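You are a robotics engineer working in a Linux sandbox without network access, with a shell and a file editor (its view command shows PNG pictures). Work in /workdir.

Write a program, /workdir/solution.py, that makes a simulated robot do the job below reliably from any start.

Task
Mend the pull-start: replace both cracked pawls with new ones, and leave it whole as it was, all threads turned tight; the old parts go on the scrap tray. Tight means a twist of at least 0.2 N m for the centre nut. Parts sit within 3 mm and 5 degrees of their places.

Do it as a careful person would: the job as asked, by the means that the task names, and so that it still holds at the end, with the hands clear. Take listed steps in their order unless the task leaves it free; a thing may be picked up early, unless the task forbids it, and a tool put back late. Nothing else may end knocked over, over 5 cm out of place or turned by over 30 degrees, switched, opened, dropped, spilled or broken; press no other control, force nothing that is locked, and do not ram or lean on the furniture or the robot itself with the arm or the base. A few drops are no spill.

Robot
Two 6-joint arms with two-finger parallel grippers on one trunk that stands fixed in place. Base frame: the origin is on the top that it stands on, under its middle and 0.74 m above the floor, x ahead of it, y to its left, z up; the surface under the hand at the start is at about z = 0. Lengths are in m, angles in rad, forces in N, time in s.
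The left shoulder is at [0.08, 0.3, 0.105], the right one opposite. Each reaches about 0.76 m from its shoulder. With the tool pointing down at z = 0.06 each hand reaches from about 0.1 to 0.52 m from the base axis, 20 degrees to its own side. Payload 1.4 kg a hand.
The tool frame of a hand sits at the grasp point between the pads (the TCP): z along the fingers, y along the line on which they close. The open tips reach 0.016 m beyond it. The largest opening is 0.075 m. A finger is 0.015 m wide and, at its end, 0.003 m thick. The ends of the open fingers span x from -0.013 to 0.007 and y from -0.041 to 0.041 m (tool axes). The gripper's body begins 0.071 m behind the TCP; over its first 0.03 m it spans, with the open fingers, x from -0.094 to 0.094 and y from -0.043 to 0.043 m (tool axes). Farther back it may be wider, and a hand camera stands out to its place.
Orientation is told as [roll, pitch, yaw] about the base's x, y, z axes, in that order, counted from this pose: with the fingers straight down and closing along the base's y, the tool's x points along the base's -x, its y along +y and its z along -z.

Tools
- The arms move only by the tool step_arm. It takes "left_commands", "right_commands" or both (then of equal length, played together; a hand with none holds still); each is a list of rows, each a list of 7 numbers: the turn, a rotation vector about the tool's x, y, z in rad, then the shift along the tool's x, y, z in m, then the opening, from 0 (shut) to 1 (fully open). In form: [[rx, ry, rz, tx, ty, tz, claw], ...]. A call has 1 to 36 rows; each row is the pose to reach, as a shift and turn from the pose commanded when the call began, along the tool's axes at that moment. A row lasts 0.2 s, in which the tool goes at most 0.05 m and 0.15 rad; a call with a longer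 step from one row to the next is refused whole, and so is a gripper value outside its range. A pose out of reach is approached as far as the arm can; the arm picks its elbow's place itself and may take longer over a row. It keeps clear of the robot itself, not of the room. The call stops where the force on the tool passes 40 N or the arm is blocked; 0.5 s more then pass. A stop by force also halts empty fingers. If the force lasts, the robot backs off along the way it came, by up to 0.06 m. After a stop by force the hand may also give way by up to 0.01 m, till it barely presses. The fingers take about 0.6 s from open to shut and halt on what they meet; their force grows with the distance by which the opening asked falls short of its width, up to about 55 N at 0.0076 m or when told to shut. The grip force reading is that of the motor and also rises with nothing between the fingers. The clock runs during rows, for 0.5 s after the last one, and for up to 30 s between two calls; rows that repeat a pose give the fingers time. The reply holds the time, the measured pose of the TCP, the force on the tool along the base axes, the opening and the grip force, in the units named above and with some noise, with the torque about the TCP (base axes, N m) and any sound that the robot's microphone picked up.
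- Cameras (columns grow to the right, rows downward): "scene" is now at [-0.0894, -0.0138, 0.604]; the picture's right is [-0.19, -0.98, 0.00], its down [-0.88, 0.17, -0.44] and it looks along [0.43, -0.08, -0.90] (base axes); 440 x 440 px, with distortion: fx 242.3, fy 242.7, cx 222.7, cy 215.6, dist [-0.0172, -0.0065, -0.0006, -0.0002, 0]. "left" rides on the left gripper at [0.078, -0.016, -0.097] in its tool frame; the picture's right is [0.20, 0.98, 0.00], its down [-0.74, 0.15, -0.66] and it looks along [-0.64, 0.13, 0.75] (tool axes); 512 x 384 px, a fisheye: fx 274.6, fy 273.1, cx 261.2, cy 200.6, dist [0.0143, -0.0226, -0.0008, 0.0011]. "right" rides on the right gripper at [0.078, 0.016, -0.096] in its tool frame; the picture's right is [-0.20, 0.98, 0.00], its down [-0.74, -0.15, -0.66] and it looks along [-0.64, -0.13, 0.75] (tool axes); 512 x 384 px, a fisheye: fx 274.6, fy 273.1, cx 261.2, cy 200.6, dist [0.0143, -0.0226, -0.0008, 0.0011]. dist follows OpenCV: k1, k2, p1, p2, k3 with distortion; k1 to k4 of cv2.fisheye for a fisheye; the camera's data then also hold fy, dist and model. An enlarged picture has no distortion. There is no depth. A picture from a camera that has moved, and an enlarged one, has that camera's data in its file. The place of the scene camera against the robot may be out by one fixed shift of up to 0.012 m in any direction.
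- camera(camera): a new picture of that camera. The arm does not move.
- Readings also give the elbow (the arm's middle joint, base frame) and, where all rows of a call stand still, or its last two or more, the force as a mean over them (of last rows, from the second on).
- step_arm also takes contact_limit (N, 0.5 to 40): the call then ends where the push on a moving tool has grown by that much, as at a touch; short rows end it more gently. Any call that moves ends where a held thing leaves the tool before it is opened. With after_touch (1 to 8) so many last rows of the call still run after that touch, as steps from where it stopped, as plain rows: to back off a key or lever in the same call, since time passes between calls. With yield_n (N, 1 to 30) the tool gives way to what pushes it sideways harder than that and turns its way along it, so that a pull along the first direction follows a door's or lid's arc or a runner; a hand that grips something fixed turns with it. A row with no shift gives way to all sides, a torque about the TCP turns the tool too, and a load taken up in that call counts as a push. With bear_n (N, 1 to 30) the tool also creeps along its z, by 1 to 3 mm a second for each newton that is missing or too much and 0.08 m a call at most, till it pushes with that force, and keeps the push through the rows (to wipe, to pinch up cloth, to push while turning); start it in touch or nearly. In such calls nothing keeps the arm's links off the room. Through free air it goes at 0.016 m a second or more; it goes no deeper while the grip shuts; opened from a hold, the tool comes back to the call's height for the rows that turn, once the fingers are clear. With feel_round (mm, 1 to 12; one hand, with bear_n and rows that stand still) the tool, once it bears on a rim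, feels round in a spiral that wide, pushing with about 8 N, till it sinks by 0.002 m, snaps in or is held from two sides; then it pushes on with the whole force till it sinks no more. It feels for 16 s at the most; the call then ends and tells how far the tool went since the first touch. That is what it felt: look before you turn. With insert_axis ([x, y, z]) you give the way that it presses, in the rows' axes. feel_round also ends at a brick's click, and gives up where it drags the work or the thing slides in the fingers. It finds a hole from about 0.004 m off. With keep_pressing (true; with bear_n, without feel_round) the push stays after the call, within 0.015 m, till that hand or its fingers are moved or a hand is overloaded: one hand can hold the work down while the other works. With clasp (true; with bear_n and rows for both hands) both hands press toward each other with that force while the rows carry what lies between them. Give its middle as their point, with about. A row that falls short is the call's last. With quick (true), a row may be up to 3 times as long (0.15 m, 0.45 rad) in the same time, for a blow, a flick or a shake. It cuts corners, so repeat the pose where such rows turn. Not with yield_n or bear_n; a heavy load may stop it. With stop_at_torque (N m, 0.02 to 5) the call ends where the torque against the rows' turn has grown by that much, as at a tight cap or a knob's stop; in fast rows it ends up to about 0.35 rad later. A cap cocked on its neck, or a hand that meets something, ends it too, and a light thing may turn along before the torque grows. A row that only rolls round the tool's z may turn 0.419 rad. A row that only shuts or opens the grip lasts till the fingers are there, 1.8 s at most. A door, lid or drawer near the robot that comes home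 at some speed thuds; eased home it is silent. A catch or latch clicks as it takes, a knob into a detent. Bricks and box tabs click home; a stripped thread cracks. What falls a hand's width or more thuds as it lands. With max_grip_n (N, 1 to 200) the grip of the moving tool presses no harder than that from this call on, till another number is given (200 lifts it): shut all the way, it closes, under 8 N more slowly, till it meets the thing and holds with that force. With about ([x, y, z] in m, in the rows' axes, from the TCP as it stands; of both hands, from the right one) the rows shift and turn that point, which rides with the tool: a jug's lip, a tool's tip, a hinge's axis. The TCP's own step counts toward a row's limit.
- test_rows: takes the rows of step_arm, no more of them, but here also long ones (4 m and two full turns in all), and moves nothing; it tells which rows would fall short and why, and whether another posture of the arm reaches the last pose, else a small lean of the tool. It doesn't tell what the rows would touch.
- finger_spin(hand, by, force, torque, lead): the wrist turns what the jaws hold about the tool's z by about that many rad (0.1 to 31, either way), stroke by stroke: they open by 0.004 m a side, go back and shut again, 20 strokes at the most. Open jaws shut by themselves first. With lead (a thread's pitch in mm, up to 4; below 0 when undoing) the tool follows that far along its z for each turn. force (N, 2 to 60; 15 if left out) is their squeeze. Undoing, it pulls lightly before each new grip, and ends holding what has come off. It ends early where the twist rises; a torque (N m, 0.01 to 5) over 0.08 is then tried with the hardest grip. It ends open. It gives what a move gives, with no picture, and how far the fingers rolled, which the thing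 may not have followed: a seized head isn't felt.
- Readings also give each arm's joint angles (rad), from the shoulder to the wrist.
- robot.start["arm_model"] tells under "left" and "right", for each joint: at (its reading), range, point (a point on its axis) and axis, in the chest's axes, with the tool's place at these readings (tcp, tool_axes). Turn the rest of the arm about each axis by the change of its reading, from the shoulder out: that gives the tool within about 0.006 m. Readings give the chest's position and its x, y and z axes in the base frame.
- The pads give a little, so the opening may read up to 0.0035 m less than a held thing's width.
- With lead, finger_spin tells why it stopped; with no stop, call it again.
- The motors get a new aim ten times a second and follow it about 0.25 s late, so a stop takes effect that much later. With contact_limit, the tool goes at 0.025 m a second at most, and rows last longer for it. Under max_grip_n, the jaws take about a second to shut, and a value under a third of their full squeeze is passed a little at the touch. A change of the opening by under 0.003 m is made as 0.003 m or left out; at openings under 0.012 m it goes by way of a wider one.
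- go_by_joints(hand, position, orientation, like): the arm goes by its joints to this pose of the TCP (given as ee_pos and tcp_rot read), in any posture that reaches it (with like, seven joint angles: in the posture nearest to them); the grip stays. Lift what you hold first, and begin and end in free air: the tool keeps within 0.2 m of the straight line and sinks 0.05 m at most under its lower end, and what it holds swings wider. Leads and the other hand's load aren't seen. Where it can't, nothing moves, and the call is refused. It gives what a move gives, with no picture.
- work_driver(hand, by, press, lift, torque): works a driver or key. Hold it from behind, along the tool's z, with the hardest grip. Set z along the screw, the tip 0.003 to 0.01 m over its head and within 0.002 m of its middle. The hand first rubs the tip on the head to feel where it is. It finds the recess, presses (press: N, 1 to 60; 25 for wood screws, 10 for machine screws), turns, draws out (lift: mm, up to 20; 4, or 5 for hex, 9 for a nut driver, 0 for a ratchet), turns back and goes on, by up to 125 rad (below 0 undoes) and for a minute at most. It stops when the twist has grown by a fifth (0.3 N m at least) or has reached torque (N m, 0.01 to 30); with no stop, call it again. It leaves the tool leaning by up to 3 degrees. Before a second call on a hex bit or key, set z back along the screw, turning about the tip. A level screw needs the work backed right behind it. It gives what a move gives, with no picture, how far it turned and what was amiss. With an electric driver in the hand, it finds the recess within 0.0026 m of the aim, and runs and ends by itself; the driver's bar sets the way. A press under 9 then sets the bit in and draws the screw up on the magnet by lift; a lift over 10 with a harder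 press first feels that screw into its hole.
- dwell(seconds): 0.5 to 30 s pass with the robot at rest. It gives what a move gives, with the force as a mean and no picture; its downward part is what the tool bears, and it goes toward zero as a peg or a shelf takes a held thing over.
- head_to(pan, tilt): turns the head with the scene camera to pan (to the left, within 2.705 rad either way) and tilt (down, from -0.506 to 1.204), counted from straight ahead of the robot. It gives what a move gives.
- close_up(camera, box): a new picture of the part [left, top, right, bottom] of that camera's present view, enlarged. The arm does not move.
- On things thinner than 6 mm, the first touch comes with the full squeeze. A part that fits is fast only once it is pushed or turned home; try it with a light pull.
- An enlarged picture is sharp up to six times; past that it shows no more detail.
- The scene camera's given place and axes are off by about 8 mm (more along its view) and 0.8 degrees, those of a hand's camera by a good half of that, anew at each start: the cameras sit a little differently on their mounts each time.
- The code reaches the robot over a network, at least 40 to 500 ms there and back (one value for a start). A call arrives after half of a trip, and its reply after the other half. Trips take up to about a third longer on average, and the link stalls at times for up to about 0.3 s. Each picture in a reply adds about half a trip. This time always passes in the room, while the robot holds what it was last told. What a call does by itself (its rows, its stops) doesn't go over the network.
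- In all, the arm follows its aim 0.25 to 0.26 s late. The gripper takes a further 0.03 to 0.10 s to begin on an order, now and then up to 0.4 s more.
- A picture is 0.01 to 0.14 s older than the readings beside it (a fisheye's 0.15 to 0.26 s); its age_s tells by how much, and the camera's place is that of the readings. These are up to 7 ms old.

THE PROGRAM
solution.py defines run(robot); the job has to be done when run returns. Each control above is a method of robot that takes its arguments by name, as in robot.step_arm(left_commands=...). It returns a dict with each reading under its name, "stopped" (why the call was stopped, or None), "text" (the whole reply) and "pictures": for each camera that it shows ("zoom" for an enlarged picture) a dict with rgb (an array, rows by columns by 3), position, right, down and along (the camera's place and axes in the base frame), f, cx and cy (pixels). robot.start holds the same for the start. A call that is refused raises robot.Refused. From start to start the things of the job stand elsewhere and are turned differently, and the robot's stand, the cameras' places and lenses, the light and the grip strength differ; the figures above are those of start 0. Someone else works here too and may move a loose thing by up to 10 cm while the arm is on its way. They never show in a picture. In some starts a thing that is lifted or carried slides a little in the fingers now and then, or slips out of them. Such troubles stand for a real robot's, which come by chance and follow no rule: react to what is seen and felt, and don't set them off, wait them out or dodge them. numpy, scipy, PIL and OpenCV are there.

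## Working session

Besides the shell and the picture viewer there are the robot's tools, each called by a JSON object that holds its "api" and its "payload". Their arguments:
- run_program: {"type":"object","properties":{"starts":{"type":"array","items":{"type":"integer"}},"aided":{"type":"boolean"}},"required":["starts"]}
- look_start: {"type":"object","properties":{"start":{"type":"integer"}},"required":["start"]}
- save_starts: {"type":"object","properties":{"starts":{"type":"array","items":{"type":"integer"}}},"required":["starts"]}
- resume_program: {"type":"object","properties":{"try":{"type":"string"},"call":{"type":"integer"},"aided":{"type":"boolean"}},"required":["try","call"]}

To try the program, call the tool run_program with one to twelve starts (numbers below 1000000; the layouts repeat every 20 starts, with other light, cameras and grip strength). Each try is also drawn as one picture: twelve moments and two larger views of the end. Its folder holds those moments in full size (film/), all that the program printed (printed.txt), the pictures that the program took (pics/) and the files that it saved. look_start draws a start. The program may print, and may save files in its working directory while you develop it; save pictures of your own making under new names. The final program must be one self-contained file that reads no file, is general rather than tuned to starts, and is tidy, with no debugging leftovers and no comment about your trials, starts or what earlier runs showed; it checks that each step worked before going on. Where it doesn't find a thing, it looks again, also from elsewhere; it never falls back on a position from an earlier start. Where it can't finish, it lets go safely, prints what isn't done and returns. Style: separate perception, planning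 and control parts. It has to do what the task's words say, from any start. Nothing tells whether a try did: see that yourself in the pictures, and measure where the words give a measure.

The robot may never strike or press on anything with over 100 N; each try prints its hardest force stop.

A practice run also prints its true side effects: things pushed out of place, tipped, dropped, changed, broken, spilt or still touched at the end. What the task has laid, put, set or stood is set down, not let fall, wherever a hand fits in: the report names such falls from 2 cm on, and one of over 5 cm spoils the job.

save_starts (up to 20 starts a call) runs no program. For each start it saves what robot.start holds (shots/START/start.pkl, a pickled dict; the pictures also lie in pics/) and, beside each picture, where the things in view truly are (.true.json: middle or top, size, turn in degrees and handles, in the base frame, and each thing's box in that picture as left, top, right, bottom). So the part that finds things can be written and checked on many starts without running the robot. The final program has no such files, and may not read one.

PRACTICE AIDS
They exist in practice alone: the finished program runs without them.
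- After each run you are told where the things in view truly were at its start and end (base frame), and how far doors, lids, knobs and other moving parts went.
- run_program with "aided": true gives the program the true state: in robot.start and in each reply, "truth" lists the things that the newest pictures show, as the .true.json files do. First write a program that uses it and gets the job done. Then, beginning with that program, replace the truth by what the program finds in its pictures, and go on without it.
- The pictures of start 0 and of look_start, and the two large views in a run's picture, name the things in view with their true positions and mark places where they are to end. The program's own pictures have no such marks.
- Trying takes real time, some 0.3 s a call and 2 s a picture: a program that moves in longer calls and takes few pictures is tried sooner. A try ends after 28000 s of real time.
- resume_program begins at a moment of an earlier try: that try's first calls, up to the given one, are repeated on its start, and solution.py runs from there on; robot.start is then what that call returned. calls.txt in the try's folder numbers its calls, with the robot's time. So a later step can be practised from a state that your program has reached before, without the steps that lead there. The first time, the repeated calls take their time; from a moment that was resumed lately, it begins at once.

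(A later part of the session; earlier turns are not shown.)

```bash
cd /workdir; cat src/10_geometry.py src/20_view.py src/25_outlines.py
```

```text
"""Replace the two cracked pawls of a pull-start and put it together again.

Perception  fits outlines of the known parts to the pictures.  The housing's green rim is the
            reference that ties the head camera and both (inexact) arms to one frame.
Control     moves the soft arms in that frame, making up for their friction.
Planning    picks arms, grips and places, and runs the steps of the job, checking each of them.

Poses are 4 x 4 matrices in metres; a twist is a rotation vector followed by a shift.
"""
from collections import namedtuple
from itertools import islice

import cv2
import numpy as np
from scipy import ndimage, signal
from scipy.spatial.transform import Rotation

MM = 0.001
DEG = np.pi / 180
ALONG, ACROSS, UP = np.eye(3)


class Trouble(Exception):
    """A step of the job could not be done."""


class Hindered(Trouble):
    """Something went wrong that another try may get over."""


class Lost(Trouble):
    """A thing is not where it was last seen."""

    def __init__(self, thing):
        super().__init__("a thing is not to be seen")
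        self.thing = thing


# ---------------------------------------------------------------------------------------------
# Geometry
# ---------------------------------------------------------------------------------------------

def pose_of(rotation=np.eye(3), position=(0, 0, 0)):
    pose = np.eye(4)
    pose[:3, :3] = rotation
    pose[:3, 3] = position
    return pose


def shift(x=0.0, y=0.0, z=0.0):
    return pose_of(position=(x, y, z))


def turn(vector):
    return pose_of(cv2.Rodrigues(np.array(vector, float))[0])


def flat(x, y, z, yaw=0.0):
    """The pose of a thing that lies level."""
    return shift(x, y, z) @ turn(UP * yaw)


def raised(pose, height):
    return shift(z=height) @ pose


def levelled(pose, point):
    """The pose with its tilt taken out, turning about a point of the thing."""
    return flat(*carry(pose, point), yaw_of(pose)) @ shift(*-np.asarray(point))


def turned_about(point, vector):
    return shift(*point) @ turn(vector) @ shift(*-point)


def turn_between(start, end):
    """The shortest turn from one direction to another."""
    return turn(unit(np.cross(start, end)) * np.arccos(np.clip(start @ end, -1, 1)))


def inverse(pose):
    return pose_of(pose[:3, :3].T, -pose[:3, :3].T @ pose[:3, 3])


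def carry(pose, points):
    return np.asarray(points) @ pose[:3, :3].T + pose[:3, 3]


def from_twist(twist):
    return shift(*twist[3:]) @ turn(twist[:3])


def to_twist(pose):
    return np.r_[Rotation.from_matrix(pose[:3, :3]).as_rotvec(), pose[:3, 3]]


def blend(start, end, share):
    return start @ from_twist(share * to_twist(inverse(start) @ end))


def yaw_of(pose):
    return np.arctan2(pose[1, 0], pose[0, 0])


def tilt_of(pose):
    return np.arccos(np.clip(pose[2, 2], -1, 1))


def wrap(angle):
    return (angle + np.pi) % (2 * np.pi) - np.pi


def unit(vectors):
    return vectors / (np.linalg.norm(vectors, axis=-1, keepdims=True) + 1e-12)


def apart(first, second):
    """The level distance between two poses."""
    return np.linalg.norm(first[:2, 3] - second[:2, 3])


def spread(angles, lengths):
    """Standard deviations of a twist, from degrees and millimetres."""
    return np.r_[np.ones(3) * angles * DEG, np.ones(3) * lengths * MM]


def square_up(matrix):
    left, _, right = np.linalg.svd(matrix)
    return left @ right


POINTING_DOWN = pose_of(np.diag([-1.0, 1.0, -1.0]))


# ---------------------------------------------------------------------------------------------
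# Perception: pictures, and outlines fitted to them
# ---------------------------------------------------------------------------------------------

SHADES = {
    "green": lambda r, g, b: g - b,
    "brass": lambda r, g, b: np.min([g - b, 3 * r - 2 * g - b, 2.5 * g - r - 1.5 * b], 0).clip(0),
    "red": lambda r, g, b: r - g,
    "ruddy": lambda r, g, b: 150 * (r - g) / (r + g + 20),
    "brown": lambda r, g, b: 2 * np.minimum(r - g, g - b).clip(0),
    "light": lambda r, g, b: (r + g + b) / 3,
}


class View:
    """One picture with its lens, and the best known pose of its camera."""

    def __init__(self, picture):
        self.rgb = np.asarray(picture["rgb"], np.float32)
        self.size = np.array(self.rgb.shape[1::-1])
        self.focal = np.array([picture["f"], picture.get("fy", picture["f"])])
        self.centre = np.array([picture["cx"], picture["cy"]]) - 0.5
        self.model = picture.get("model")
        self.dist = np.array(picture.get("dist", np.zeros(5)), float)
        axes = np.array([picture["right"], picture["down"], picture["along"]]).T
        self.told_pose = pose_of(square_up(axes), picture["position"])
        self.pose = self.told_pose
        self._shades = {"colour": self.rgb}

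    def shade(self, name):
        if name not in self._shades:
            self._shades[name] = SHADES[name](*np.moveaxis(self.rgb, -1, 0))
        return self._shades[name]

    def blurred(self, name, width):
        if (name, width) not in self._shades:
            self._shades[name, width] = cv2.GaussianBlur(self.shade(name), (0, 0), width)
        return self._shades[name, width]

    def _bend(self, angle):
        return 1 + sum(k * angle ** (2 * n + 2) for n, k in enumerate(self.dist[:4]))

    def lens(self, points):
        """Pixels of points that are given in the camera's axes."""
        if self.model == "fisheye":
            off_axis = np.hypot(points[..., 0], points[..., 1]) + 1e-12
            angle = np.arctan2(off_axis, points[..., 2])
            plane = points[..., :2] * (angle * self._bend(angle) / off_axis)[..., None]
        else:
            plane = points[..., :2] / np.maximum(points[..., 2:], MM)
            if self.model == "radial":
                k1, k2, p1, p2, k3 = self.dist
                x, y = plane[..., 0], plane[..., 1]
                r2 = x * x + y * y
                gain = 1 + r2 * (k1 + r2 * (k2 + r2 * k3))
                plane = np.stack([x * gain + 2 * p1 * x * y + p2 * (r2 + 2 * x * x),
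                                  y * gain + p1 * (r2 + 2 * y * y) + 2 * p2 * x * y], -1)
        return plane * self.focal + self.centre

    def pixels(self, points, pose=np.eye(4)):
        return self.lens(carry(inverse(self.pose) @ pose, points))

    def rays(self, pixels):
        plane = (np.asarray(pixels, float) - self.centre) / self.focal
        if self.model == "fisheye":
            radius = np.linalg.norm(plane, axis=-1, keepdims=True) + 1e-12
            angle = radius
            for _ in range(8):
                angle = radius / self._bend(angle)
            rays = np.concatenate([plane * np.sin(angle) / radius, np.cos(angle)], -1)
        else:
            rays = np.concatenate([plane, np.ones_like(plane[..., :1])], -1)
            for _ in range(5):
                rays[..., :2] += plane - (self.lens(rays) - self.centre) / self.focal
        return unit(rays) @ self.pose[:3, :3].T

    def on_level(self, pixels, height):
        """The points at the given height that these pixels show."""
        rays = self.rays(pixels)
        eye = self.pose[:3, 3]
        return eye + rays * (height - eye[2]) / np.minimum(rays[..., 2:], -0.02)

    def shows(self, pixels, margin=4):
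        return np.all((pixels > margin) & (pixels < self.size - 1 - margin), axis=-1)

    def pixels_per_mm(self, pose):
        return self.focal[0] * MM / np.linalg.norm(pose[:3, 3] - self.pose[:3, 3])


def sample(image, pixels):
    grid = pixels.reshape(-1, pixels.shape[-2], 2).astype(np.float32)
    values = cv2.remap(image, grid[..., 0], grid[..., 1], cv2.INTER_LINEAR,
                       borderMode=cv2.BORDER_REPLICATE)
    return values.reshape(pixels.shape[:-1] + image.shape[2:])


# Points on a thing's edges, in its own axes.  Going outward the shade falls (sense 1), rises
# (sense -1) or changes either way (sense 0).
Edges = namedtuple("Edges", "points outward tangent sense")
# Support is the share of an outline that agrees with the picture, at these pixels.
Fit = namedtuple("Fit", "pose information support pixels", defaults=(None, None, 0.0, ()))


def join(*edges):
    return Edges(*(np.concatenate(field) for field in zip(*edges)))


def only(edges, chosen):
    return Edges(*(field[chosen] for field in edges))


def arc(radius, height, angles, centre=(0, 0), sense=1):
    outward = np.stack([np.cos(angles), np.sin(angles), 0 * angles], -1)
    return Edges(np.r_[centre, height] + radius * outward, outward, np.cross(UP, outward),
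                 np.full(len(angles), sense))


def line(start, end, outward, count, sense=1):
    start, end = np.array(start, float), np.array(end, float)
    shares = (np.arange(count)[:, None] + 0.5) / count
    return Edges(start + shares * (end - start), np.tile(unit(np.array(outward, float)), (count, 1)),
                 np.tile(unit(end - start), (count, 1)), np.full(count, sense))


def facing(edges, eye):
    """How far the wall under each edge point is turned to the eye, from -1 to 1."""
    return np.sum(unit(eye - edges.points) * edges.outward, -1)


def drawn(view, edges, pose):
    """The pixels of the edges, and their outward directions in the picture."""
    pixels = view.pixels(edges.points, pose)
    along = unit(view.pixels(edges.points + 1e-4 * edges.tangent, pose) - pixels)
    out = view.pixels(edges.points + 1e-4 * edges.outward, pose) - pixels
    normals = np.stack([along[:, 1], -along[:, 0]], -1)
    return pixels, normals * np.where(np.sum(normals * out, -1) < 0, -1, 1)[:, None]


def signed(slopes, sense):
    """Edge strength from the slopes of a shade (or of all three colours) going outward."""
    if slopes.ndim == 3:
        return np.linalg.norm(slopes, axis=-1) / np.sqrt(3)
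    return np.where(sense[:, None] == 0, np.abs(slopes), -slopes * sense[:, None])


def find_edges(image, pixels, normals, sense, reach, ample):
    """For each pixel, the offset along its normal to the nearest strong edge, and that edge's strength."""
    step = 0.5
    offsets = np.arange(-reach - 3, reach + 3.01, step)
    lines = pixels[:, None] + offsets[None, :, None] * normals[:, None]
    sideways = np.stack([-normals[:, 1], normals[:, 0]], -1)[:, None]
    profiles = sum(sample(image, lines + k * sideways) for k in (-1, 0, 1)) / 3
    slopes = ndimage.gaussian_filter1d(profiles, 1 / step, axis=1, order=1) / step
    strength, offsets = signed(slopes, sense)[:, 5:-5], offsets[5:-5]
    before, here, after = strength[:, :-2], strength[:, 1:-1], strength[:, 2:]
    peaks = np.where((here >= before) & (here >= after), here, 0)
    best = np.argmax(peaks / (1 + peaks / ample) / (1 + (offsets[1:-1] / reach) ** 2), axis=1)
    a, b, c = (field[np.arange(len(best)), best] for field in (before, peaks, after))
    fine = np.clip(0.5 * (a - c) / np.minimum(a - 2 * b + c, -1e-6), -1, 1)
    return offsets[1:-1][best] + step * fine, b


class Outline:
    """What a kind of thing looks like: its edges as seen from an eye, and the shade they show in."""
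    shade = "colour"
    faintest, ample = 3.0, np.inf      # the weakest edge that counts, and the strength that is enough

    def edges(self, eye):
        raise NotImplementedError

    def visible(self, view, pose, hidden=None):
        edges = self.edges(carry(inverse(pose), view.pose[:3, 3]))
        shown = view.shows(view.pixels(edges.points, pose))
        if hidden is not None:
            shown &= ~hidden(carry(pose, edges.points))
        return only(edges, shown)

    def scores(self, view, pose, blur, hidden=None, moves=np.zeros((1, 2))):
        """How well the edges lie on those of the blurred picture, after each of these moves in pixels."""
        edges, image = self.visible(view, pose, hidden), view.blurred(self.shade, blur)
        if len(edges.points) < 12:
            return np.zeros(len(moves))
        pixels, normals = drawn(view, edges, pose)
        places, span = pixels[:, None] + moves[None], blur * normals[:, None]
        strength = signed(sample(image, places + span) - sample(image, places - span), edges.sense)
        return np.mean(strength / (np.abs(strength) + 4 * self.faintest), axis=0)

    def slide(self, view, pose, reach, hidden=None, grain=14):
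        """Slides the outline over the picture, by up to reach pixels, to where it fits best."""
        edges = self.visible(view, pose, hidden)
        if len(edges.points) < 12:
            return pose
        step = max(1.0, reach / grain)
        steps = np.arange(-reach, reach + 0.1, step)
        moves = np.stack(np.meshgrid(steps, steps), -1).reshape(-1, 2)
        best = moves[np.argmax(self.scores(view, pose, step, hidden, moves))]
        middle = view.pixels(edges.points, pose).mean(0)
        before, after = view.rays(np.array([middle, middle + best]))
        distance = np.linalg.norm(carry(pose, edges.points).mean(0) - view.pose[:3, 3])
        return shift(*(distance * (after - before))) @ pose

    def spin(self, view, pose, reach, hidden=None):
        """Turns the outline about its axis, by up to reach, to where it fits best."""
        poses = [pose @ turn(UP * angle) for angle in np.arange(-reach, reach, 2 * DEG)]
        return max(poses, key=lambda trial: self.scores(view, trial, 2, hidden).item())

    def fit(self, view, pose, doubt, reaches, expected=None, hidden=None, noise=0.6):
        """Refines a pose; doubt is how far it may be from the expected one, in the thing's axes."""
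        expected = pose if expected is None else expected
        prior = np.diag(doubt ** -2.0)
        for reach in reaches:
            edges = self.visible(view, pose, hidden)
            if len(edges.points) < 12:
                return Fit(pose)
            pixels, normals = drawn(view, edges, pose)
            offsets, strength = find_edges(view.shade(self.shade), pixels, normals, edges.sense, reach, self.ample)
            targets = pixels + offsets[:, None] * normals
            trust = np.clip(strength / self.faintest - 0.7, 0, 1)

            def misses(trial):
                return np.sum((view.pixels(edges.points, trial) - targets) * normals, -1)

            for _ in range(4):
                miss = misses(pose)
                slopes = np.stack([misses(pose @ from_twist(nudge)) - miss
                                   for nudge in np.eye(6) * 1e-6], -1) / 1e-6
                weights = trust / (1 + (miss / (0.3 * reach)) ** 2) / max(noise, 0.2 * reach) ** 2
                information = slopes.T @ (weights[:, None] * slopes)
                pull = slopes.T @ (weights * miss) + prior @ to_twist(inverse(expected) @ pose)
                pose = pose @ from_twist(-np.linalg.solve(information + prior, pull))
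        agree = (np.abs(misses(pose)) < 0.5 * reach) & (trust > 0.3)
        return Fit(pose, information, agree.mean(), targets[agree])


# ---------------------------------------------------------------------------------------------
# Perception: the shapes of the things.  Heights of the housing count from the table.
< truncated lines 371-374 >
...ingers reach beyond the tool point
FULL_OPENING = 75 * MM
TURN = np.arange(0, 360, 3) * DEG


class Rim(Outline):
    """The green rim of the housing with its three lugs."""
    shade = "green"
    height, inner, outer, reel = 34 * MM, 70.06 * MM, 76 * MM, 64 * MM

    def __init__(self):
        between_lugs = np.abs(wrap(3 * TURN)) > 45 * DEG
        outside, holes = [arc(self.outer, self.height, TURN[between_lugs])], []
        for number, angle in enumerate(np.array([0, 120, 240]) * DEG):
            way = np.array([np.cos(angle), np.sin(angle)])
            around = np.arange(-80, 81, 10) * DEG
            if number == 0:                    # the rope's guide stands out beyond this lug
                around = around[np.abs(around) > 65 * DEG]
            outside.append(arc(9.94 * MM, self.height, angle + around, 82.2 * MM * way))
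            holes.append(arc(2.9 * MM, self.height, TURN[::8], 84.3 * MM * way, sense=-1))
        self.inside = arc(self.inner, 34.85 * MM, TURN, sense=-1)
        self.outside, self.holes = join(*outside), join(*holes)

    def edges(self, eye):
        edges = join(self.inside, only(self.outside, facing(self.outside, eye) < 0),
                     only(self.holes, facing(self.holes, eye) > 0))
        sight = eye - edges.points
        over_reel = edges.points + sight * (REEL_TOP - edges.points[:, 2:]) / sight[:, 2:]
        return only(edges, np.linalg.norm(over_reel[:, :2], axis=1) > self.reel)


class Fingers(Outline):
    """The ends of the two dark fingers, in the tool's axes."""
    shade = "light"
    faintest = 2.0
    # Corners of one finger: x, y beyond its pad, z.
    far_edge = np.array([[-6.4, 0, 14.35], [-18.7, 0.07, 1.2], [-31.2, 0.9, -12.6]]) * MM
    back = np.array([[5.3, 2.87, 14.8], [5.2, 5.65, -0.3], [5.1, 7.5, -10.3]]) * MM
    point = np.array([[4.4, 0.9, 16], [4.4, 1.9, 16]]) * MM

    def __init__(self, opening):
        lines = []
        for side in (-1, 1):
            far, back, point = ((corners + [0, opening / 2, 0]) * [1, side, 1]
                                for corners in (self.far_edge, self.back, self.point))
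            lines += [line(*far[:2], (0, -side, 0), 12, -1), line(*far[1:], (0, -side, 0), 8, -1),
                      line(*back[:2], (0, side, 0), 12, -1), line(*back[1:], (0, side, 0), 6, -1),
                      line(*point, UP, 8, -1)]
        self.lines = join(*lines)

    def edges(self, eye):
        return self.lines


def behind_fingers(tool, opening, eye):
    """A test for points that the fingers may hide from the eye."""
    to_tool = inverse(tool)
    eye = carry(to_tool, eye)

    def hidden(points):
        points = carry(to_tool, points)
        x, y, z = np.moveaxis(points[:, None] + np.linspace(0.01, 0.7, 90)[:, None]
                              * (eye - points)[:, None], -1, 0)
        rise = TIP - z
        depth = np.abs(y) - opening / 2
        thickness = np.maximum(3.5 * MM + 0.19 * rise, 0.42 * rise - 2 * MM)
        inside = ((rise > -0.7 * MM) & (depth > -0.5 * MM) & (depth < thickness + 0.7 * MM)
                  & (x < 6.5 * MM + 0.07 * rise) & (x > -7.5 * MM - 0.95 * rise))
        body = (z < -55 * MM) & (x < 20 * MM)
        return (inside | body).any(1)
    return hidden


class Prism(Outline):
    """A low body with upright, bevelled walls, known by its silhouette and its tint.

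    Sizes are given in millimetres.  The silhouette repeats after a turn of period.
    """

    def __init__(self, contour, foot, top, bevel, period, shade, tint, roughness=0.4, taper=0):
        self.contour, self.period, self.shade, self.tint = contour, period, shade, tint
        self.insets = np.array([bevel + taper, taper, 0, bevel]) * MM
        self.levels = np.array([foot, foot + bevel, top - bevel, top]) * MM
        self.roughness = roughness
        self.radius = np.linalg.norm(contour.points, axis=1).max()
        self.middle = UP * self.levels.mean()
        self.corners = np.vstack([contour.points, contour.points + UP * top * MM])
        self.face = 0.7 * contour.points + UP * top * MM

    def edges(self, eye):
        points, outward = self.contour.points, self.contour.outward
        towards = eye - points
        corner = np.argmin(np.outer(towards[:, 2], self.insets)
                           + np.outer(np.sum(towards * outward, -1), self.levels), axis=1)
        return self.contour._replace(points=points - self.insets[corner, None] * outward
                                     + self.levels[corner, None] * UP)

    def search(self, view, near, radius, hidden=None):
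        """Likely poses within radius of a pose, at its height and tilt, the best first."""
        step = max(0.7 * MM, radius / 100)
        cells = int((radius + self.radius) / step) + 2
        axis = np.arange(-cells, cells + 1) * step
        x, y, z = carry(near, self.middle)
        grid = np.stack(np.meshgrid(x + axis, y + axis, z), -1)[:, :, 0]
        power = 2 if self.shade == "colour" else 1
        field = self._slopes(view, grid, step) ** power
        turns = np.arange(-self.period / 2, self.period / 2, 10 * DEG) if self.period else [0]
        poses = [near @ turn(UP * angle) for angle in turns]
        scores = [signal.correlate(field, self._stencil(view, pose, step, power, hidden), "same", "fft").real
                  for pose in poses]
        inside = np.abs(axis) <= radius
        best = np.max(scores, 0) * inside * inside[:, None]
        highest = ndimage.maximum_filter(best, int(self.radius / step / 2) * 2 + 1)
        peaks = sorted(map(tuple, np.argwhere((best == highest) & (best > 0.15))), key=lambda peak: -best[peak])
        return [shift(axis[column], axis[row]) @ poses[np.argmax([score[row, column] for score in scores])]
                for row, column in peaks[:5]]

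    def _slopes(self, view, grid, step):
        """The way in which the shade falls over a level grid, as complex numbers of up to unit size."""
        pixels = view.pixels(grid)
        blur = max(0.5, 0.5 * step / MM * view.pixels_per_mm(shift(*grid.mean((0, 1)))))
        image = sample(view.blurred("light" if self.shade == "colour" else self.shade, blur), pixels)
        field = -(cv2.Sobel(image, -1, 1, 0) + 1j * cv2.Sobel(image, -1, 0, 1)) / 8
        return field / (np.abs(field) + 0.7 * self.faintest) * view.shows(pixels)

    def _stencil(self, view, pose, step, power, hidden):
        """The silhouette's outward directions, laid out on such a grid."""
        edges = self.edges(carry(inverse(pose), view.pose[:3, 3]))
        if hidden is not None:
            edges = only(edges, ~hidden(carry(pose, edges.points)))
        middle = carry(pose, self.middle)
        places = view.on_level(view.pixels(edges.points, pose), middle[2]) - middle
        half = int(np.abs(places[:, :2]).max(initial=step) / step) + 1
        stencil = np.zeros((2 * half + 1,) * 2, complex)
        columns, rows = np.round(places[:, :2] / step).astype(int).T + half
        weights = edges.sense if power == 1 else np.ones(len(places))
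        np.add.at(stencil, (rows, columns), weights * (edges.outward @ pose[:2, :3].T @ [1, 1j]) ** power)
        return stencil / max(np.abs(weights).sum(), 20)

    def match(self, view, pose, doubt, expected=None, hidden=None, first_reach=1.6):
        """A fit whose support is nil unless enough of the thing shows and its tint is right."""
        reaches = np.geomspace(max(first_reach, 2 * self.roughness), self.roughness, 5)
        reaches = np.maximum(reaches * view.pixels_per_mm(pose), np.linspace(3, 1.5, 5))
        fit = self.fit(view, pose, doubt, reaches, expected, hidden)
        face = carry(fit.pose, self.face)
        face = face[view.shows(view.pixels(face)) & (True if hidden is None else ~hidden(face))]
        if len(fit.pixels) < 0.25 * len(self.contour.points) or len(face) < 5:
            return fit._replace(support=0.0)
        r, g, b = np.median(sample(view.rgb, view.pixels(face)[None])[0], 0) + 1
        record("tint", shade=self.shade, rgb=(r, g, b), support=fit.support)  # DEV
        return fit if self.tint(g / r, b / r) else fit._replace(support=0.0)


class Pawl(Prism):
    """A pawl: its top face with the hole, and the foot of the walls that are turned to the eye."""

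    def __init__(self, shade, tint, roughness):
        super().__init__(PAWL_CONTOUR, 0, 12, 0.85, 360 * DEG, shade, tint, roughness)
        self.hole = arc(2.75 * MM, 11.55 * MM, TURN[::5], PAWL_HOLE[:2], sense=-1)

    def edges(self, eye):
        silhouette = super().edges(eye)
        top = np.where(silhouette.points[:, 2:] > self.middle[2], silhouette.points,
                       self.contour.points + UP * self.levels[2])
        foot = only(silhouette, facing(silhouette, eye) > 0.12)
        return join(silhouette._replace(points=top), foot._replace(sense=0 * foot.sense), self.hole)


class Wire(Prism):
    """A prism in any attitude: all of its edges that are in sight, and a ring on its foot or top."""
    faintest, ample = 2.0, 4.0

    def __init__(self, prism, rings):
        inset = prism.insets[-1] / 3
        contour = prism.contour._replace(points=prism.contour.points - inset * prism.contour.outward)
        super().__init__(contour, *(prism.levels[[0, -1]] + [inset, -inset]) / MM, 0, prism.period, "colour",
                         prism.tint, 1.0)
        self.rings, self.face = rings, 0.7 * contour.points + self.middle
        self.bent = np.sum(contour.outward * np.roll(contour.outward, 1, 0), -1) < np.cos(25 * DEG)

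    def edges(self, eye):
        contour, (foot, top) = self.contour, self.levels[[0, -1]]
        shown, edges = facing(contour, eye - self.middle) > 0, []
        for level, way, ring in zip((foot, top), (-1, 1), self.rings):
            face_on = way * unit(eye - level * UP)[2]
            edges.append(only(contour._replace(points=contour.points + level * UP), shown | (face_on > 0)))
            edges += [ring] * int(face_on > 0.3)
        flanks = (shown != np.roll(shown, 1)) | (shown & self.bent)
        for point, outward in zip((contour.points + np.roll(contour.points, 1, 0))[flanks] / 2, contour.outward[flanks]):
            edges.append(line(point + foot * UP, point + top * UP, outward, int((top - foot) / MM)))
        edges = join(*edges)
        return edges._replace(sense=0 * edges.sense)

    def attitudes(self, sight, yaw):
        """The turns with which a thing rests on a face or its edge, and those with which it may lean."""
        if not self.period:
            def tilted(tilts, step):
                return [turn(UP * way) @ turn(ACROSS * tilt * DEG) for tilt in tilts for way in TURN[::step]]
            return [np.eye(4), turn(ALONG * np.pi)] + tilted([90], 5), tilted([15], 20) + tilted([35, 55, 75], 10)
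        rolled = [turn(UP * way) @ turn(ALONG * roll) for way in (yaw, yaw + np.pi) for roll in TURN[::15]]
        across_sight = unit(np.cross(sight, carry(turn(UP * yaw), ALONG)))
        return rolled[::2], [turn(across_sight * pitch * DEG) @ turned for pitch in (0, 18, -18, 36, -36) for turned in rolled]

    def find(self, view, level, hidden=None):
        """Of the attitudes that look roughly like a level pose, the one that explains the most edges."""
        scale, middle = view.pixels_per_mm(level), carry(level, self.middle)

        def merit(fit):
            return len({tuple(cell) for cell in np.round(np.array(fit.pixels) / scale)}) * fit.support

        def best_of(turns, tilt):
            fits = []
            for turned in turns:
                pose = self.slide(view, shift(*middle) @ turned @ shift(*-self.middle), 7 * scale, hidden, grain=7)
                doubt = spread(np.hypot(tilt, 10 * turned[2, :3]) * [1, 1, 1 if self.period else 0.01], 6)
                fits.append((self.match(view, pose, doubt, hidden=hidden, first_reach=2.5), doubt))
            fits.sort(key=lambda pair: -merit(pair[0]))
            return max((self.match(view, fit.pose, doubt, hidden=hidden) for fit, doubt in fits[:5]), key=merit)

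        resting, leaning = self.attitudes(middle - view.pose[:3, 3], yaw_of(level))
        resting, leaning = best_of(resting, 0.2), best_of(leaning, 10)
        note("      merits", round(merit(resting)), round(merit(leaning)))  # DEV
        return leaning if merit(leaning) > 1.2 * merit(resting) else resting


def polygon(corners, spacing):
    """The straight edges through corners that run counterclockwise round a thing, in millimetres."""
    corners = np.c_[corners, np.zeros(len(corners))] * MM
    return join(*(line(start, end, np.cross(end - start, UP),
                       max(2, int(np.linalg.norm(end - start) / MM / spacing)))
                  for start, end in zip(corners, corners[1:])))


def disc(radius, sense=1):
    return arc(radius * MM, 0, TURN, sense=sense)


def ring(radius, height, centre=(0, 0)):
    return arc(radius * MM, height * MM, TURN[::int(np.ceil(15 / radius))], centre)


RIM = Rim()
PAWL_HOLE = np.array([-14 * MM, 0, 0])
PAWL_CONTOUR = join(arc(6.5 * MM, 0, np.arange(94, 270, 7.5) * DEG, PAWL_HOLE[:2]),
                    polygon([(-14, -6.5), (18.5, -6.5), (20.5, -3.5), (12.6, 6.5), (-14, 6.5)], 0.9))
TRAY_CONTOUR = polygon([(-54.5, -45.5), (54.5, -45.5), (60.5, -39.5), (60.5, 39.5), (54.5, 45.5),
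                        (-54.5, 45.5), (-60.5, 39.5), (-60.5, -39.5), (-54.5, -45.5)], 3)



class Kind:
    """A kind of thing: how it looks and how it is gripped.  Sizes are given in millimetres.

    The fingertips go to the height tips of a part that lies level.  A hub (radius, top) may stand
    out of it.  Rolled over by same_after, it serves as well as before.
    """

    def __init__(self, name, outline, rings=None, width=0, tips=0, hub=None, same_after=360 * DEG):
        self.name, self.outline, self.same_after = name, outline, same_after
        self.wire = rings and Wire(outline, rings)
        self.width, self.grip = width * MM, UP * tips * MM
        self.hub = hub and [size * MM for size in hub]
        self.core = UP * 0.75 * self.hub[1] if hub else outline.middle


PAWL_RINGS = [ring(2.75, height, PAWL_HOLE[:2]) for height in (0.45, 11.55)]
NEW_PAWL = Kind("new pawl", Pawl("light", lambda g, b: g > 0.85 and b > 0.65, 0.4), PAWL_RINGS, 13, 4)
OLD_PAWL = Kind("cracked pawl", Pawl("brown", lambda g, b: 0.5 < g < 0.9 and b < 0.65, 0.6), PAWL_RINGS, 13, 4,
                same_after=90 * DEG)
RETAINER = Kind("retainer", Prism(disc(32, 0), 1.2, 1.2, 0, 0, "colour", lambda g, b: g > 0.8 and b > 0.65, 0.6),
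                [ring(4.5, 0), ring(11.7, 12)], 24, 4.5, hub=(12, 12))
WASHER = Kind("washer", Prism(disc(14), 0, 7, 0.8, 0, "red", lambda g, b: g < 0.6),
              [ring(4.6, 0.3), ring(4.6, 6.7)], 28, 1.5, same_after=180 * DEG)
NUT = Kind("nut", Prism(disc(14), 4, 14, 0.6, 0, "brass", lambda g, b: g > 0.62 and b < 0.7 * g, 0.8),
           [ring(8, 0), ring(4.2, 14)], 28, 3.5)
TRAY = Kind("scrap tray", Prism(TRAY_CONTOUR, 3, 25.5, 1.5, 180 * DEG, "ruddy", lambda g, b: g < 0.6, 2, taper=3))
```

```bash
cd /workdir; sed -n 1,14p src/25_outlines.py; cat src/30_bench.py src/40_arm.py
```

```text
# ---------------------------------------------------------------------------------------------
# Perception: the shapes of the things.  Heights of the housing count from the table.
# ---------------------------------------------------------------------------------------------

BOARD_TOP, REEL_TOP, PIN_TOP, STUD_TOP = 11 * MM, 41 * MM, 52 * MM, 82 * MM
TIP = 16 * MM                      # how far the fingers reach beyond the tool point
FULL_OPENING = 75 * MM
TURN = np.arange(0, 360, 3) * DEG


class Rim(Outline):
    """The green rim of the housing with its three lugs."""


# ---------------------------------------------------------------------------------------------
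# Perception: what is known about the bench
# ---------------------------------------------------------------------------------------------

TRAY_FLOOR = 2 * MM
PITCH = 1.25 * MM
# Where the parts sit, in the housing's axes.
PAWL_SEATS = [turn(UP * angle) @ flat(25 * MM, 0, REEL_TOP, 75 * DEG) @ shift(*-PAWL_HOLE)
              for angle in (np.pi, 0)]
RETAINER_SEAT, WASHER_SEAT, NUT_SEAT = (shift(z=height * MM) for height in (53, 65, 72))
THREAD_START = shift(z=79.5 * MM)
LOOSE_ON_STUD = {RETAINER.name: RETAINER_SEAT, WASHER.name: WASHER_SEAT, NUT.name: THREAD_START}
# The two plain lugs, and the pose of a hand that holds one of them and leans outward.
LUGS = [turn(UP * angle * DEG) for angle in (120, 240)]
LUG_GRIP = flat(83.3 * MM, 0, 20.6 * MM, np.pi) @ POINTING_DOWN @ turn([0, -40 * DEG, 0]) @ shift(z=-TIP)
LUG_WIDTH = 20 * MM


class Housing:
    """Where the loose housing stands, and whether it may have been pushed since it was seen."""

    def __init__(self, pose):
        self.pose, self.touched = pose, False


class Thing:
    """A loose thing.  It lies on the bench or rides on a carrier: the housing, the tray or an arm."""

    def __init__(self, kind, local, carrier=None):
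        self.kind, self.local, self.carrier = kind, local, carrier
        self.width = kind.width        # between the pads, as it was last gripped
        self.missed = []               # the tool's poses at which it was gripped in vain

    @property
    def pose(self):
        return self.local if self.carrier is None else self.carrier.pose @ self.local

    @property
    def middle(self):
        return carry(self.pose, self.kind.outline.middle)

    def settle(self, pose, carrier):
        self.local, self.carrier = pose if carrier is None else inverse(carrier.pose) @ pose, carrier

    def body(self):
        """Points all over its foot and top, in its own axes."""
        corners = self.kind.outline.corners[::4]
        return np.vstack([corners * [share, share, 1] for share in (1, 0.65, 0.3)])

    def misses(self, tool):
        """How often it has been missed by a hand that was turned like this."""
        return sum(np.linalg.norm(to_twist(inverse(tool) @ other)[:3]) < 8 * DEG for other in self.missed)


def lowest_corner(kind, pose):
    corners = carry(pose, kind.outline.corners)
    return corners[np.argmin(corners[:, 2])]


def box(low_x, high_x, half_width):
    return np.array([(low_x, -half_width, 0), (high_x, -half_width, 0), (high_x, half_width, 0),
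                     (low_x, half_width, 0)])


def hand_points(opening):
    """Points on the underside of the fingers and of the hand's body, in the tool's axes."""
    rise, share, side = np.meshgrid(np.arange(0, 0.07, 0.004), np.linspace(0, 1, 7), (-1, 1))
    x = 5 * MM - share * (11.5 * MM + np.minimum(0.95 * rise, 0.05))
    thickness = np.maximum(3 * MM + 0.19 * rise, 0.42 * rise - 2 * MM) * (1 - 0.5 * share)
    fingers = [np.stack([x, side * (opening / 2 + depth), TIP - rise], -1) for depth in (0, thickness)]
    body = np.stack(np.meshgrid(np.linspace(-0.094, 0.094, 20), np.linspace(-0.043, 0.043, 9), -0.071), -1)
    return np.vstack([points.reshape(-1, 3) for points in fingers + [body]])


class Terrain:
    """The height of whatever stands on the table, as a map."""
    CELL, CORNER, SHAPE = 2 * MM, np.array([-0.2, -0.7]), (700, 500)

    def __init__(self, solids, margin):
        self.heights = np.zeros(self.SHAPE, np.float32)
        for corners, top, hollow in sorted(solids, key=lambda solid: solid[1]):
            cells = [cv2.convexHull(self._cells(corners))]
            if hollow:
                cv2.polylines(self.heights, cells, True, float(top), 2)
            else:
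                cv2.fillPoly(self.heights, cells, float(top))
        size = 2 * round(margin / self.CELL) + 1
        self.heights = cv2.dilate(self.heights, cv2.getStructuringElement(cv2.MORPH_ELLIPSE, (size, size)))

    def _cells(self, points):
        return np.round((points[:, :2] - self.CORNER) / self.CELL).astype(np.int32)

    def under(self, points):
        columns, rows = np.clip(self._cells(points), 0, np.array(self.SHAPE[::-1]) - 1).T
        return self.heights[rows, columns]

    def clearance(self, points):
        return (points[:, 2] - self.under(points)).min()


class Bench:
    """The job board, laid out round the place where the housing was first seen, and the things on it."""
    BOARD = box(-0.12, 0.19, 0.36)

    def __init__(self, housing_pose):
        self.board = housing_pose
        self.housing = Housing(housing_pose)
        self.old_pawls = [Thing(OLD_PAWL, seat, self.housing) for seat in PAWL_SEATS]
        self.retainer = Thing(RETAINER, RETAINER_SEAT, self.housing)
        self.washer = Thing(WASHER, WASHER_SEAT, self.housing)
        self.nut = Thing(NUT, NUT_SEAT, self.housing)
        self.new_pawls, self.tray = [], None

    @property
    def things(self):
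        tray = [self.tray] if self.tray else []
        return self.old_pawls + self.new_pawls + [self.retainer, self.washer, self.nut] + tray

    def inside_board(self, point):
        """How far a point is inside the board's edge, and that edge's outward direction."""
        local = carry(inverse(self.board), point)[:2]
        depths = np.r_[local - self.BOARD[0, :2], self.BOARD[2, :2] - local]
        ways = np.vstack([-self.board[:3, :2].T, self.board[:3, :2].T])
        return depths.min(), ways[np.argmin(depths)]

    def floor(self, point):
        """The height of what a thing at this point lies on, and the carrier that this belongs to."""
        if apart(shift(*point), self.housing.pose) < Rim.outer + 6 * MM:
            return REEL_TOP, self.housing
        if self.tray and np.all(np.abs(carry(inverse(self.tray.pose), point)[:2]) < TRAY_CONTOUR.points.max(0)[:2]):
            return self.tray.pose[2, 3] + TRAY_FLOOR, self.tray
        return BOARD_TOP * (self.inside_board(point)[0] > -3 * MM), None

    def put(self, thing, pose):
        """Notes that a thing lies at this pose, and what it rides on."""
        thing.settle(pose, None if thing.kind is TRAY else self.floor(carry(pose, thing.kind.core))[1])

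    def put_down(self, part):
        """Notes that a part lies under where it was held."""
        self.put(part, self.resting(part.kind, part.middle, yaw_of(part.pose)))

    def on_stud(self, point):
        return apart(shift(*point), self.housing.pose) < 7 * MM

    def resting(self, kind, point, yaw):
        """How a thing lies that was let go over this point: on the stud, level, or across the board's edge."""
        if kind.name in LOOSE_ON_STUD and self.on_stud(point):
            return self.housing.pose @ LOOSE_ON_STUD[kind.name]
        depth, outward = self.inside_board(point)
        height = BOARD_TOP * (depth > -3 * MM) if kind is TRAY else self.floor(point)[0]
        level = flat(*point[:2], height, yaw)
        overhang = (carry(level, kind.outline.contour.points) - point) @ outward - depth
        if height > 0 or overhang.min() > -MM:
            return level
        edge = np.r_[point[:2], BOARD_TOP] + depth * outward
        tilt = np.arcsin(min(BOARD_TOP / overhang.max(), 0.7))
        return turned_about(edge, np.cross(UP, outward) * tilt) @ raised(level, BOARD_TOP)

    def terrain(self, margin, without=None):
        def post(pose, radius, top):
            return carry(pose, disc(radius / MM).points), top, False

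        housing = self.housing.pose
        solids = [(carry(self.board, self.BOARD), BOARD_TOP, False),
                  (carry(housing, box(0, 0.13, 0.045)), REEL_TOP, False),
                  post(housing, 0.078, REEL_TOP), post(housing, 9 * MM, 53 * MM), post(housing, 4 * MM, STUD_TOP)]
        solids += [post(housing @ lug @ shift(0.082), 11 * MM, Rim.height) for lug in LUGS]
        solids += [post(housing @ seat @ shift(*PAWL_HOLE), 2 * MM, PIN_TOP) for seat in PAWL_SEATS]
        # The robot's mast and feet, the leaflet behind the board, and what may stand beside the board.
        solids += [post(np.eye(4), 0.05, 0.05), post(np.eye(4), 0.025, 0.6)]
        solids += [post(shift(0.06, y), 0.055, 0.3) for y in (-0.3, 0.3)]
        solids += [(carry(self.board, box(0.21 + depth, 0.5, 0.23)), 2.8 * depth + 0.03, False)
                   for depth in np.arange(0, 0.1, 0.01)]
        solids += [(carry(self.board @ shift(y=y), box(-0.12, 0.3, 0.1)), 0.15, False) for y in (-0.5, 0.5)]
        for thing in self.things:
            if thing is without:
                continue
            pose, corners = thing.pose, carry(thing.pose, thing.kind.outline.corners)
            solids.append((corners, corners[:, 2].max(), thing is self.tray))
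            if thing.kind.hub:
                solids.append(post(pose, thing.kind.hub[0], pose[2, 3] + thing.kind.hub[1]))
        return Terrain(solids, margin)


# ---------------------------------------------------------------------------------------------
# Control: the arms
# ---------------------------------------------------------------------------------------------

JOINTS = [0, 1, 3, 4, 5, 6]        # the third of the seven readings belongs to no joint


class Linkage:
    """An arm's geometry, as the robot's own readings have it."""

    def __init__(self, start, side):
        model, chest = start["arm_model"][side], np.array(start["chest position"])
        self.rest = np.array(model["at"])[JOINTS]
        self.limits = np.array(model["range"])[JOINTS]
        self.points = np.array(model["point"])[JOINTS] + chest
        self.axes = unit(np.array(model["axis"])[JOINTS])
        self.tool = pose_of(square_up(np.array(model["tool_axes"]).T), np.array(model["tcp"]) + chest)

    def chain(self, joints):
        """The tool's pose, and a point on each joint's axis with that axis."""
        pose, points, axes = np.eye(4), np.empty((6, 3)), np.empty((6, 3))
        for n, (point, axis, angle) in enumerate(zip(self.points, self.axes, joints - self.rest)):
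            points[n], axes[n] = carry(pose, point), pose[:3, :3] @ axis
            step = turn(axis * angle)
            step[:3, 3] = point - step[:3, :3] @ point
            pose = pose @ step
        return pose @ self.tool, points, axes

    def pose(self, joints):
        return self.chain(joints)[0]

    def jacobian(self, joints):
        pose, points, axes = self.chain(joints)
        return np.vstack([axes.T, np.cross(axes, pose[:3, 3] - points).T])

    def weight_torques(self, joints):
        """Roughly what the arm's own weight asks of each joint, in N m."""
        pose, points, axes = self.chain(joints)
        middles = np.vstack([(points[1:4] + points[2:5]) / 2, points[5], carry(pose, (-0.03, 0, -0.1))])
        weights = np.outer([1.4, 1.0, 0.45, 0.4, 0.8], -9.81 * UP)
        return np.array([np.cross(middles[max(n - 1, 0):] - points[n], weights[max(n - 1, 0):]).sum(0)
                         @ axes[n] for n in range(6)])

    def solve(self, goal, joints, pose=None):
        """The joint angles near these that bring the tool to the goal, or None."""
        for _ in range(25):
            now = (pose or self.pose)(joints)
            miss = np.r_[to_twist(goal @ inverse(now))[:3], goal[:3, 3] - now[:3, 3]]
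            if np.abs(miss).max() < 1e-5:
                return joints
            jacobian = self.jacobian(joints)
            step = np.linalg.solve(jacobian.T @ jacobian + 1e-6 * np.eye(6), jacobian.T @ miss)
            joints = joints + step / max(1.0, np.abs(step).max() / 0.5)
        return None

    def refine(self, joints, told):
        """The joint angles that agree best with their own coarse readings and the tool's."""
        now, weights = self.pose(joints), 1 / spread(0.06, 0.08)
        miss = np.r_[to_twist(told @ inverse(now))[:3], told[:3, 3] - now[:3, 3]]
        system = np.vstack([weights[:, None] * self.jacobian(joints), np.eye(6) / (0.07 * DEG)])
        return joints + np.linalg.lstsq(system, np.r_[weights * miss, np.zeros(6)], rcond=None)[0]

    def margin(self, joints):
        return min((joints - self.limits[:, 0]).min(), (self.limits[:, 1] - joints).min())


class Calibration:
    """A Kalman filter for where the tool truly is, given the joints' readings.

    Its state: the joints' zero errors, their give under weight, the pose of the arm's foot, the
    pose of the hand on the wrist, and a small drift that only holds near the last sighting.
    """
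    DRIFT = spread([0.12, 0.12, 0.25], 0.4)

    def __init__(self, linkage):
        self.linkage = linkage
        self.state = np.r_[np.zeros(6), np.array([0, 0.1, 0.15, 1.1, 0.8, 0]) * DEG, np.zeros(18)]
        self.cover = np.diag(np.r_[np.full(6, 1.8 * DEG), np.array([0.01, 0.1, 0.15, 0.4, 0.5, 0.01]) * DEG,
                                   spread([0.4, 0.4, 1.0], [10, 10, 3]), spread(0.4, 1.0), self.DRIFT] ** 2)

    def pose(self, joints, state=None):
        zero, give, foot, hand, drift = np.split(self.state if state is None else state, 5)
        bent = joints + zero + give * self.linkage.weight_torques(joints)
        return from_twist(foot) @ self.linkage.pose(bent) @ from_twist(hand + drift)

    def _slopes(self, joints):
        back = inverse(self.pose(joints))
        return np.stack([to_twist(back @ self.pose(joints, self.state + nudge))
                         for nudge in np.eye(30) * 1e-6], -1) / 1e-6

    def doubt(self, joints):
        """The covariance of the tool's pose, in its own axes."""
        slopes = self._slopes(joints)
        return slopes @ self.cover @ slopes.T

    def moved(self, joint_travel):
        keep = 0.9 * np.exp(-joint_travel / 0.3)
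        self.state[24:] *= keep
        self.cover[24:] *= keep
        self.cover[:, 24:] *= keep
        self.cover[24:, 24:] += (1 - keep ** 2) * np.diag(self.DRIFT ** 2)

    def sighted(self, joints, tool, cover):
        """Takes in a measured pose of the tool, with its covariance in the tool's axes."""
        slopes = self._slopes(joints)
        miss = to_twist(inverse(self.pose(joints)) @ tool)
        gain = self.cover @ slopes.T @ np.linalg.inv(slopes @ self.cover @ slopes.T + cover)
        self.state += gain @ miss
        self.cover = (np.eye(30) - gain @ slopes) @ self.cover


def twist_map(pose):
    """Turns a twist in the axes of a frame at this pose into the same motion in the outer axes."""
    rotation = pose[:3, :3]
    return np.block([[rotation, np.zeros((3, 3))], [np.cross(pose[:3, 3], rotation.T).T, rotation]])


class Arm:
    """One arm: moves its tool to true poses, leading each joint by as much as its friction holds."""
    ROWS, ROW_SHIFT, ROW_TURN = 36, 30 * MM, 0.12
    STIFFNESS = np.array([70, 70, 70, 10, 10, 7.5])        # of the joints, in N m a radian

    def __init__(self, robot, side):
        self.robot, self.side = robot, side
        self.linkage = Linkage(robot.start, side)
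        self.calibration = Calibration(self.linkage)
        self.joints = self.linkage.rest
        self.read(robot.start)
        self.aim = self.joints
        self.claw = 1.0
        self.lead = np.outer([-1, 1], [0.006, 0.007, 0.007, 0.007, 0.005, 0.008])
        self.told_mount = inverse(self.told) @ View(robot.start["pictures"][side]).told_pose
        self.mount = self.told_mount

    def read(self, reply):
        self.reply = reply
        self.told = (shift(*reply[self.side + "_ee_pos"])
                     @ pose_of(Rotation.from_euler("xyz", reply[self.side + "_tcp_rot"]).as_matrix())
                     @ POINTING_DOWN)
        joints = self.linkage.refine(np.array(reply[self.side + "_joint angles"])[JOINTS], self.told)
        self.calibration.moved(np.abs(joints - self.joints).max())
        self.joints = joints
        self.opening = reply[self.side + "_grip_width"]
        self.force = np.array(reply[self.side + "_ft_force"])
        self.moment = np.array(reply[self.side + "_moment"])
        return reply

    @property
    def pose(self):
        return self.calibration.pose(self.joints)

    @property
    def neutral(self):
        return self.lead.mean(0)

    @property
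    def squeezes(self):
        return self.claw * FULL_OPENING < self.opening - 1.5 * MM

    @property
    def foot(self):
        return shift(*self.linkage.points[0, :2])

    def bearing(self, pose):
        """The direction in which a pose lies from the arm's foot."""
        return np.arctan2(pose[1, 3] - self.foot[1, 3], pose[0, 3] - self.foot[0, 3])

    def roll(self, tool):
        """How far a downward tool is turned away from its bearing."""
        return wrap(yaw_of(tool @ POINTING_DOWN) - self.bearing(tool))

    def solve(self, goal, near=None):
        """Joint angles for a true pose; the wrist is first turned the way that stays in its range."""
        if near is None:
            near = self.linkage.rest + np.r_[self.bearing(goal) * self.linkage.axes[0, 2], 0, 0, 0, 0,
                                             self.roll(goal) * self.linkage.axes[5, 2]]
        return self.linkage.solve(goal, near, self.calibration.pose)

    def margin(self, goal):
        """How far the joints stay from their limits at this pose."""
        hopeful = apart(goal, self.foot) < 0.6 and abs(self.roll(goal)) < 135 * DEG
        joints = self.solve(goal) if hopeful else None
        return -1.0 if joints is None else self.linkage.margin(joints)

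    def within_limits(self, joints):
        return np.clip(joints, *(self.linkage.limits + [0.003, -0.003]).T)

    def play(self, aims, claws=None, **options):
        """Sends joint aims, a row each."""
        claws = [self.claw] * len(aims) if claws is None else claws
        for first in range(0, len(aims), self.ROWS):
            back = inverse(self.linkage.pose(self.aim))
            part = [self.within_limits(aim) for aim in aims[first:first + self.ROWS]]
            rows = [[float(value) for value in np.r_[to_twist(back @ self.linkage.pose(aim)), claw]]
                    for aim, claw in zip(part, claws[first:])]
            before = self.joints  # DEV
            wall = time.time()  # DEV
            try:
                self.read(self.robot.step_arm(**{self.side + "_commands": rows}, **options))
            except self.robot.Refused as refusal:
                raise Hindered(f"a move of the {self.side} arm was refused") from refusal
            self.aim, self.claw = part[-1], rows[-1][6]
            record("play", wall=time.time() - wall, now=wall, side=self.side, before=before, aims=np.array(part), q=self.joints, F=self.force, M=self.moment, w=self.opening, lead=self.lead.copy(), t=self.reply["time_s"], stopped=self.reply["stopped"], text=self.reply["text"], pose=self.pose)  # DEV
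            if self.reply["stopped"]:
                self.aim = self.joints
                return False
        return True

    def route(self, goal, pace=1.0, since=None):
        """Joint angles, a row apart, along the straight way to the goal."""
        since = self.joints if since is None else since
        start, end = self.calibration.pose(since), self.solve(goal)
        if end is None or self.linkage.margin(end) < -0.2:
            raise Trouble(f"the {self.side} arm cannot reach a place")
        length = np.linalg.norm(goal[:3, 3] - start[:3, 3])
        rows = int(max(length / self.ROW_SHIFT / pace, 1))
        while True:
            route = [since]
            for share in np.arange(1, rows + 1) / rows:
                near = since + share * (end - since)
                pose = self.calibration.pose(near)
                pose[:3, 3] = start[:3, 3] + share * (goal[:3, 3] - start[:3, 3])
                joints = self.solve(pose, near)
                route.append(near if joints is None else joints)
            excess = self.longest_step(route)
            if excess <= 1 or rows > 3 * self.ROWS:
                return route[1:]
            rows = int(rows * excess) + 1

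    def longest_step(self, route):
        """The longest step along a route, as a share of what a row may take."""
        poses = [self.linkage.pose(self.within_limits(joints)) for joints in route]
        steps = np.array([to_twist(inverse(a) @ b) for a, b in zip(poses, poses[1:])])
        return max(np.linalg.norm(steps[:, :3], axis=1).max() / self.ROW_TURN,
                   np.linalg.norm(steps[:, 3:], axis=1).max() / (1.3 * self.ROW_SHIFT))

    def led(self, route):
        """The aims that take the joints along a route in spite of their friction, and their last ways."""
        way, aims = np.zeros(6), []
        for step, joints in zip(np.diff([self.joints] + route, axis=0), route):
            way = np.where(np.abs(step) > 0.0004, np.sign(step), way)
            aims.append(joints + self.neutral + way * (self.lead[1] - self.neutral))
        return aims, way

    def pressing(self, force):
        """By how much the joints have to be led for the tool to press straight down with this force."""
        return -force * self.linkage.jacobian(self.joints)[5] / self.STIFFNESS

    def follow(self, route, opening=None, free=True):
        """Runs through the joint angles and comes to rest on the last, with the motors slack."""
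        aims, way = self.led(route)
        aims += [aims[-1]] * 2 + [route[-1] + self.neutral]
        done = self.play(aims, None if opening is None else [opening / FULL_OPENING] * len(aims))
        short = self.within_limits(route[-1]) - self.joints
        if done and free and np.abs(short).max() > 0.04:
            self.aim = self.joints + self.neutral
        elif done and free:
            learnt = 0.6 * np.clip(short, -0.006, 0.006) * np.array([way < 0, way > 0])
            self.lead = np.clip(self.lead + learnt, [[-0.022], [-0.004]], [[0.004], [0.022]])
        return done

    def move(self, goal, opening=None, pace=1.0):
        """Moves straight through free air."""
        return self.follow(self.route(goal, pace), opening)

    def home_in(self, goal, within):
        """Corrects the pose till the tool point is that near the goal."""
        for _ in range(5):
            miss = to_twist(inverse(self.pose) @ goal)
            askew = np.linalg.norm(miss[:3]) > 0.8 * DEG
            if np.linalg.norm(miss[3:]) < within and not askew:
                break
            if askew or np.linalg.norm(miss[3:]) > 5 * MM:
                route = self.route(goal)
            else:
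                step = np.linalg.solve(self.linkage.jacobian(self.joints)[3:, :3], goal[:3, 3] - self.pose[:3, 3])
                route = [self.joints + np.r_[step, 0, 0, 0]]
            if not self.follow(route):
                break
        note("   home", _, dm(to_twist(inverse(self.pose) @ goal)))  # DEV

    def lower(self, goal, pace=0.15):
        """Goes down to a pose where it may meet something; returns by how much it stays above it."""
        near = raised(goal, 12 * MM)
        route = self.route(near, 0.3) if self.pose[2, 3] > near[2, 3] + 8 * MM else []
        self.follow(route + self.route(goal, pace, route[-1] if route else None), free=False)
        note("   lower", round((self.pose[2, 3] - goal[2, 3]) / MM, 1), self.force)  # DEV
        return self.pose[2, 3] - goal[2, 3]

    def set_opening(self, opening, **options):
        self.play([self.aim] * 2, [opening / FULL_OPENING] * 2, **options)
```

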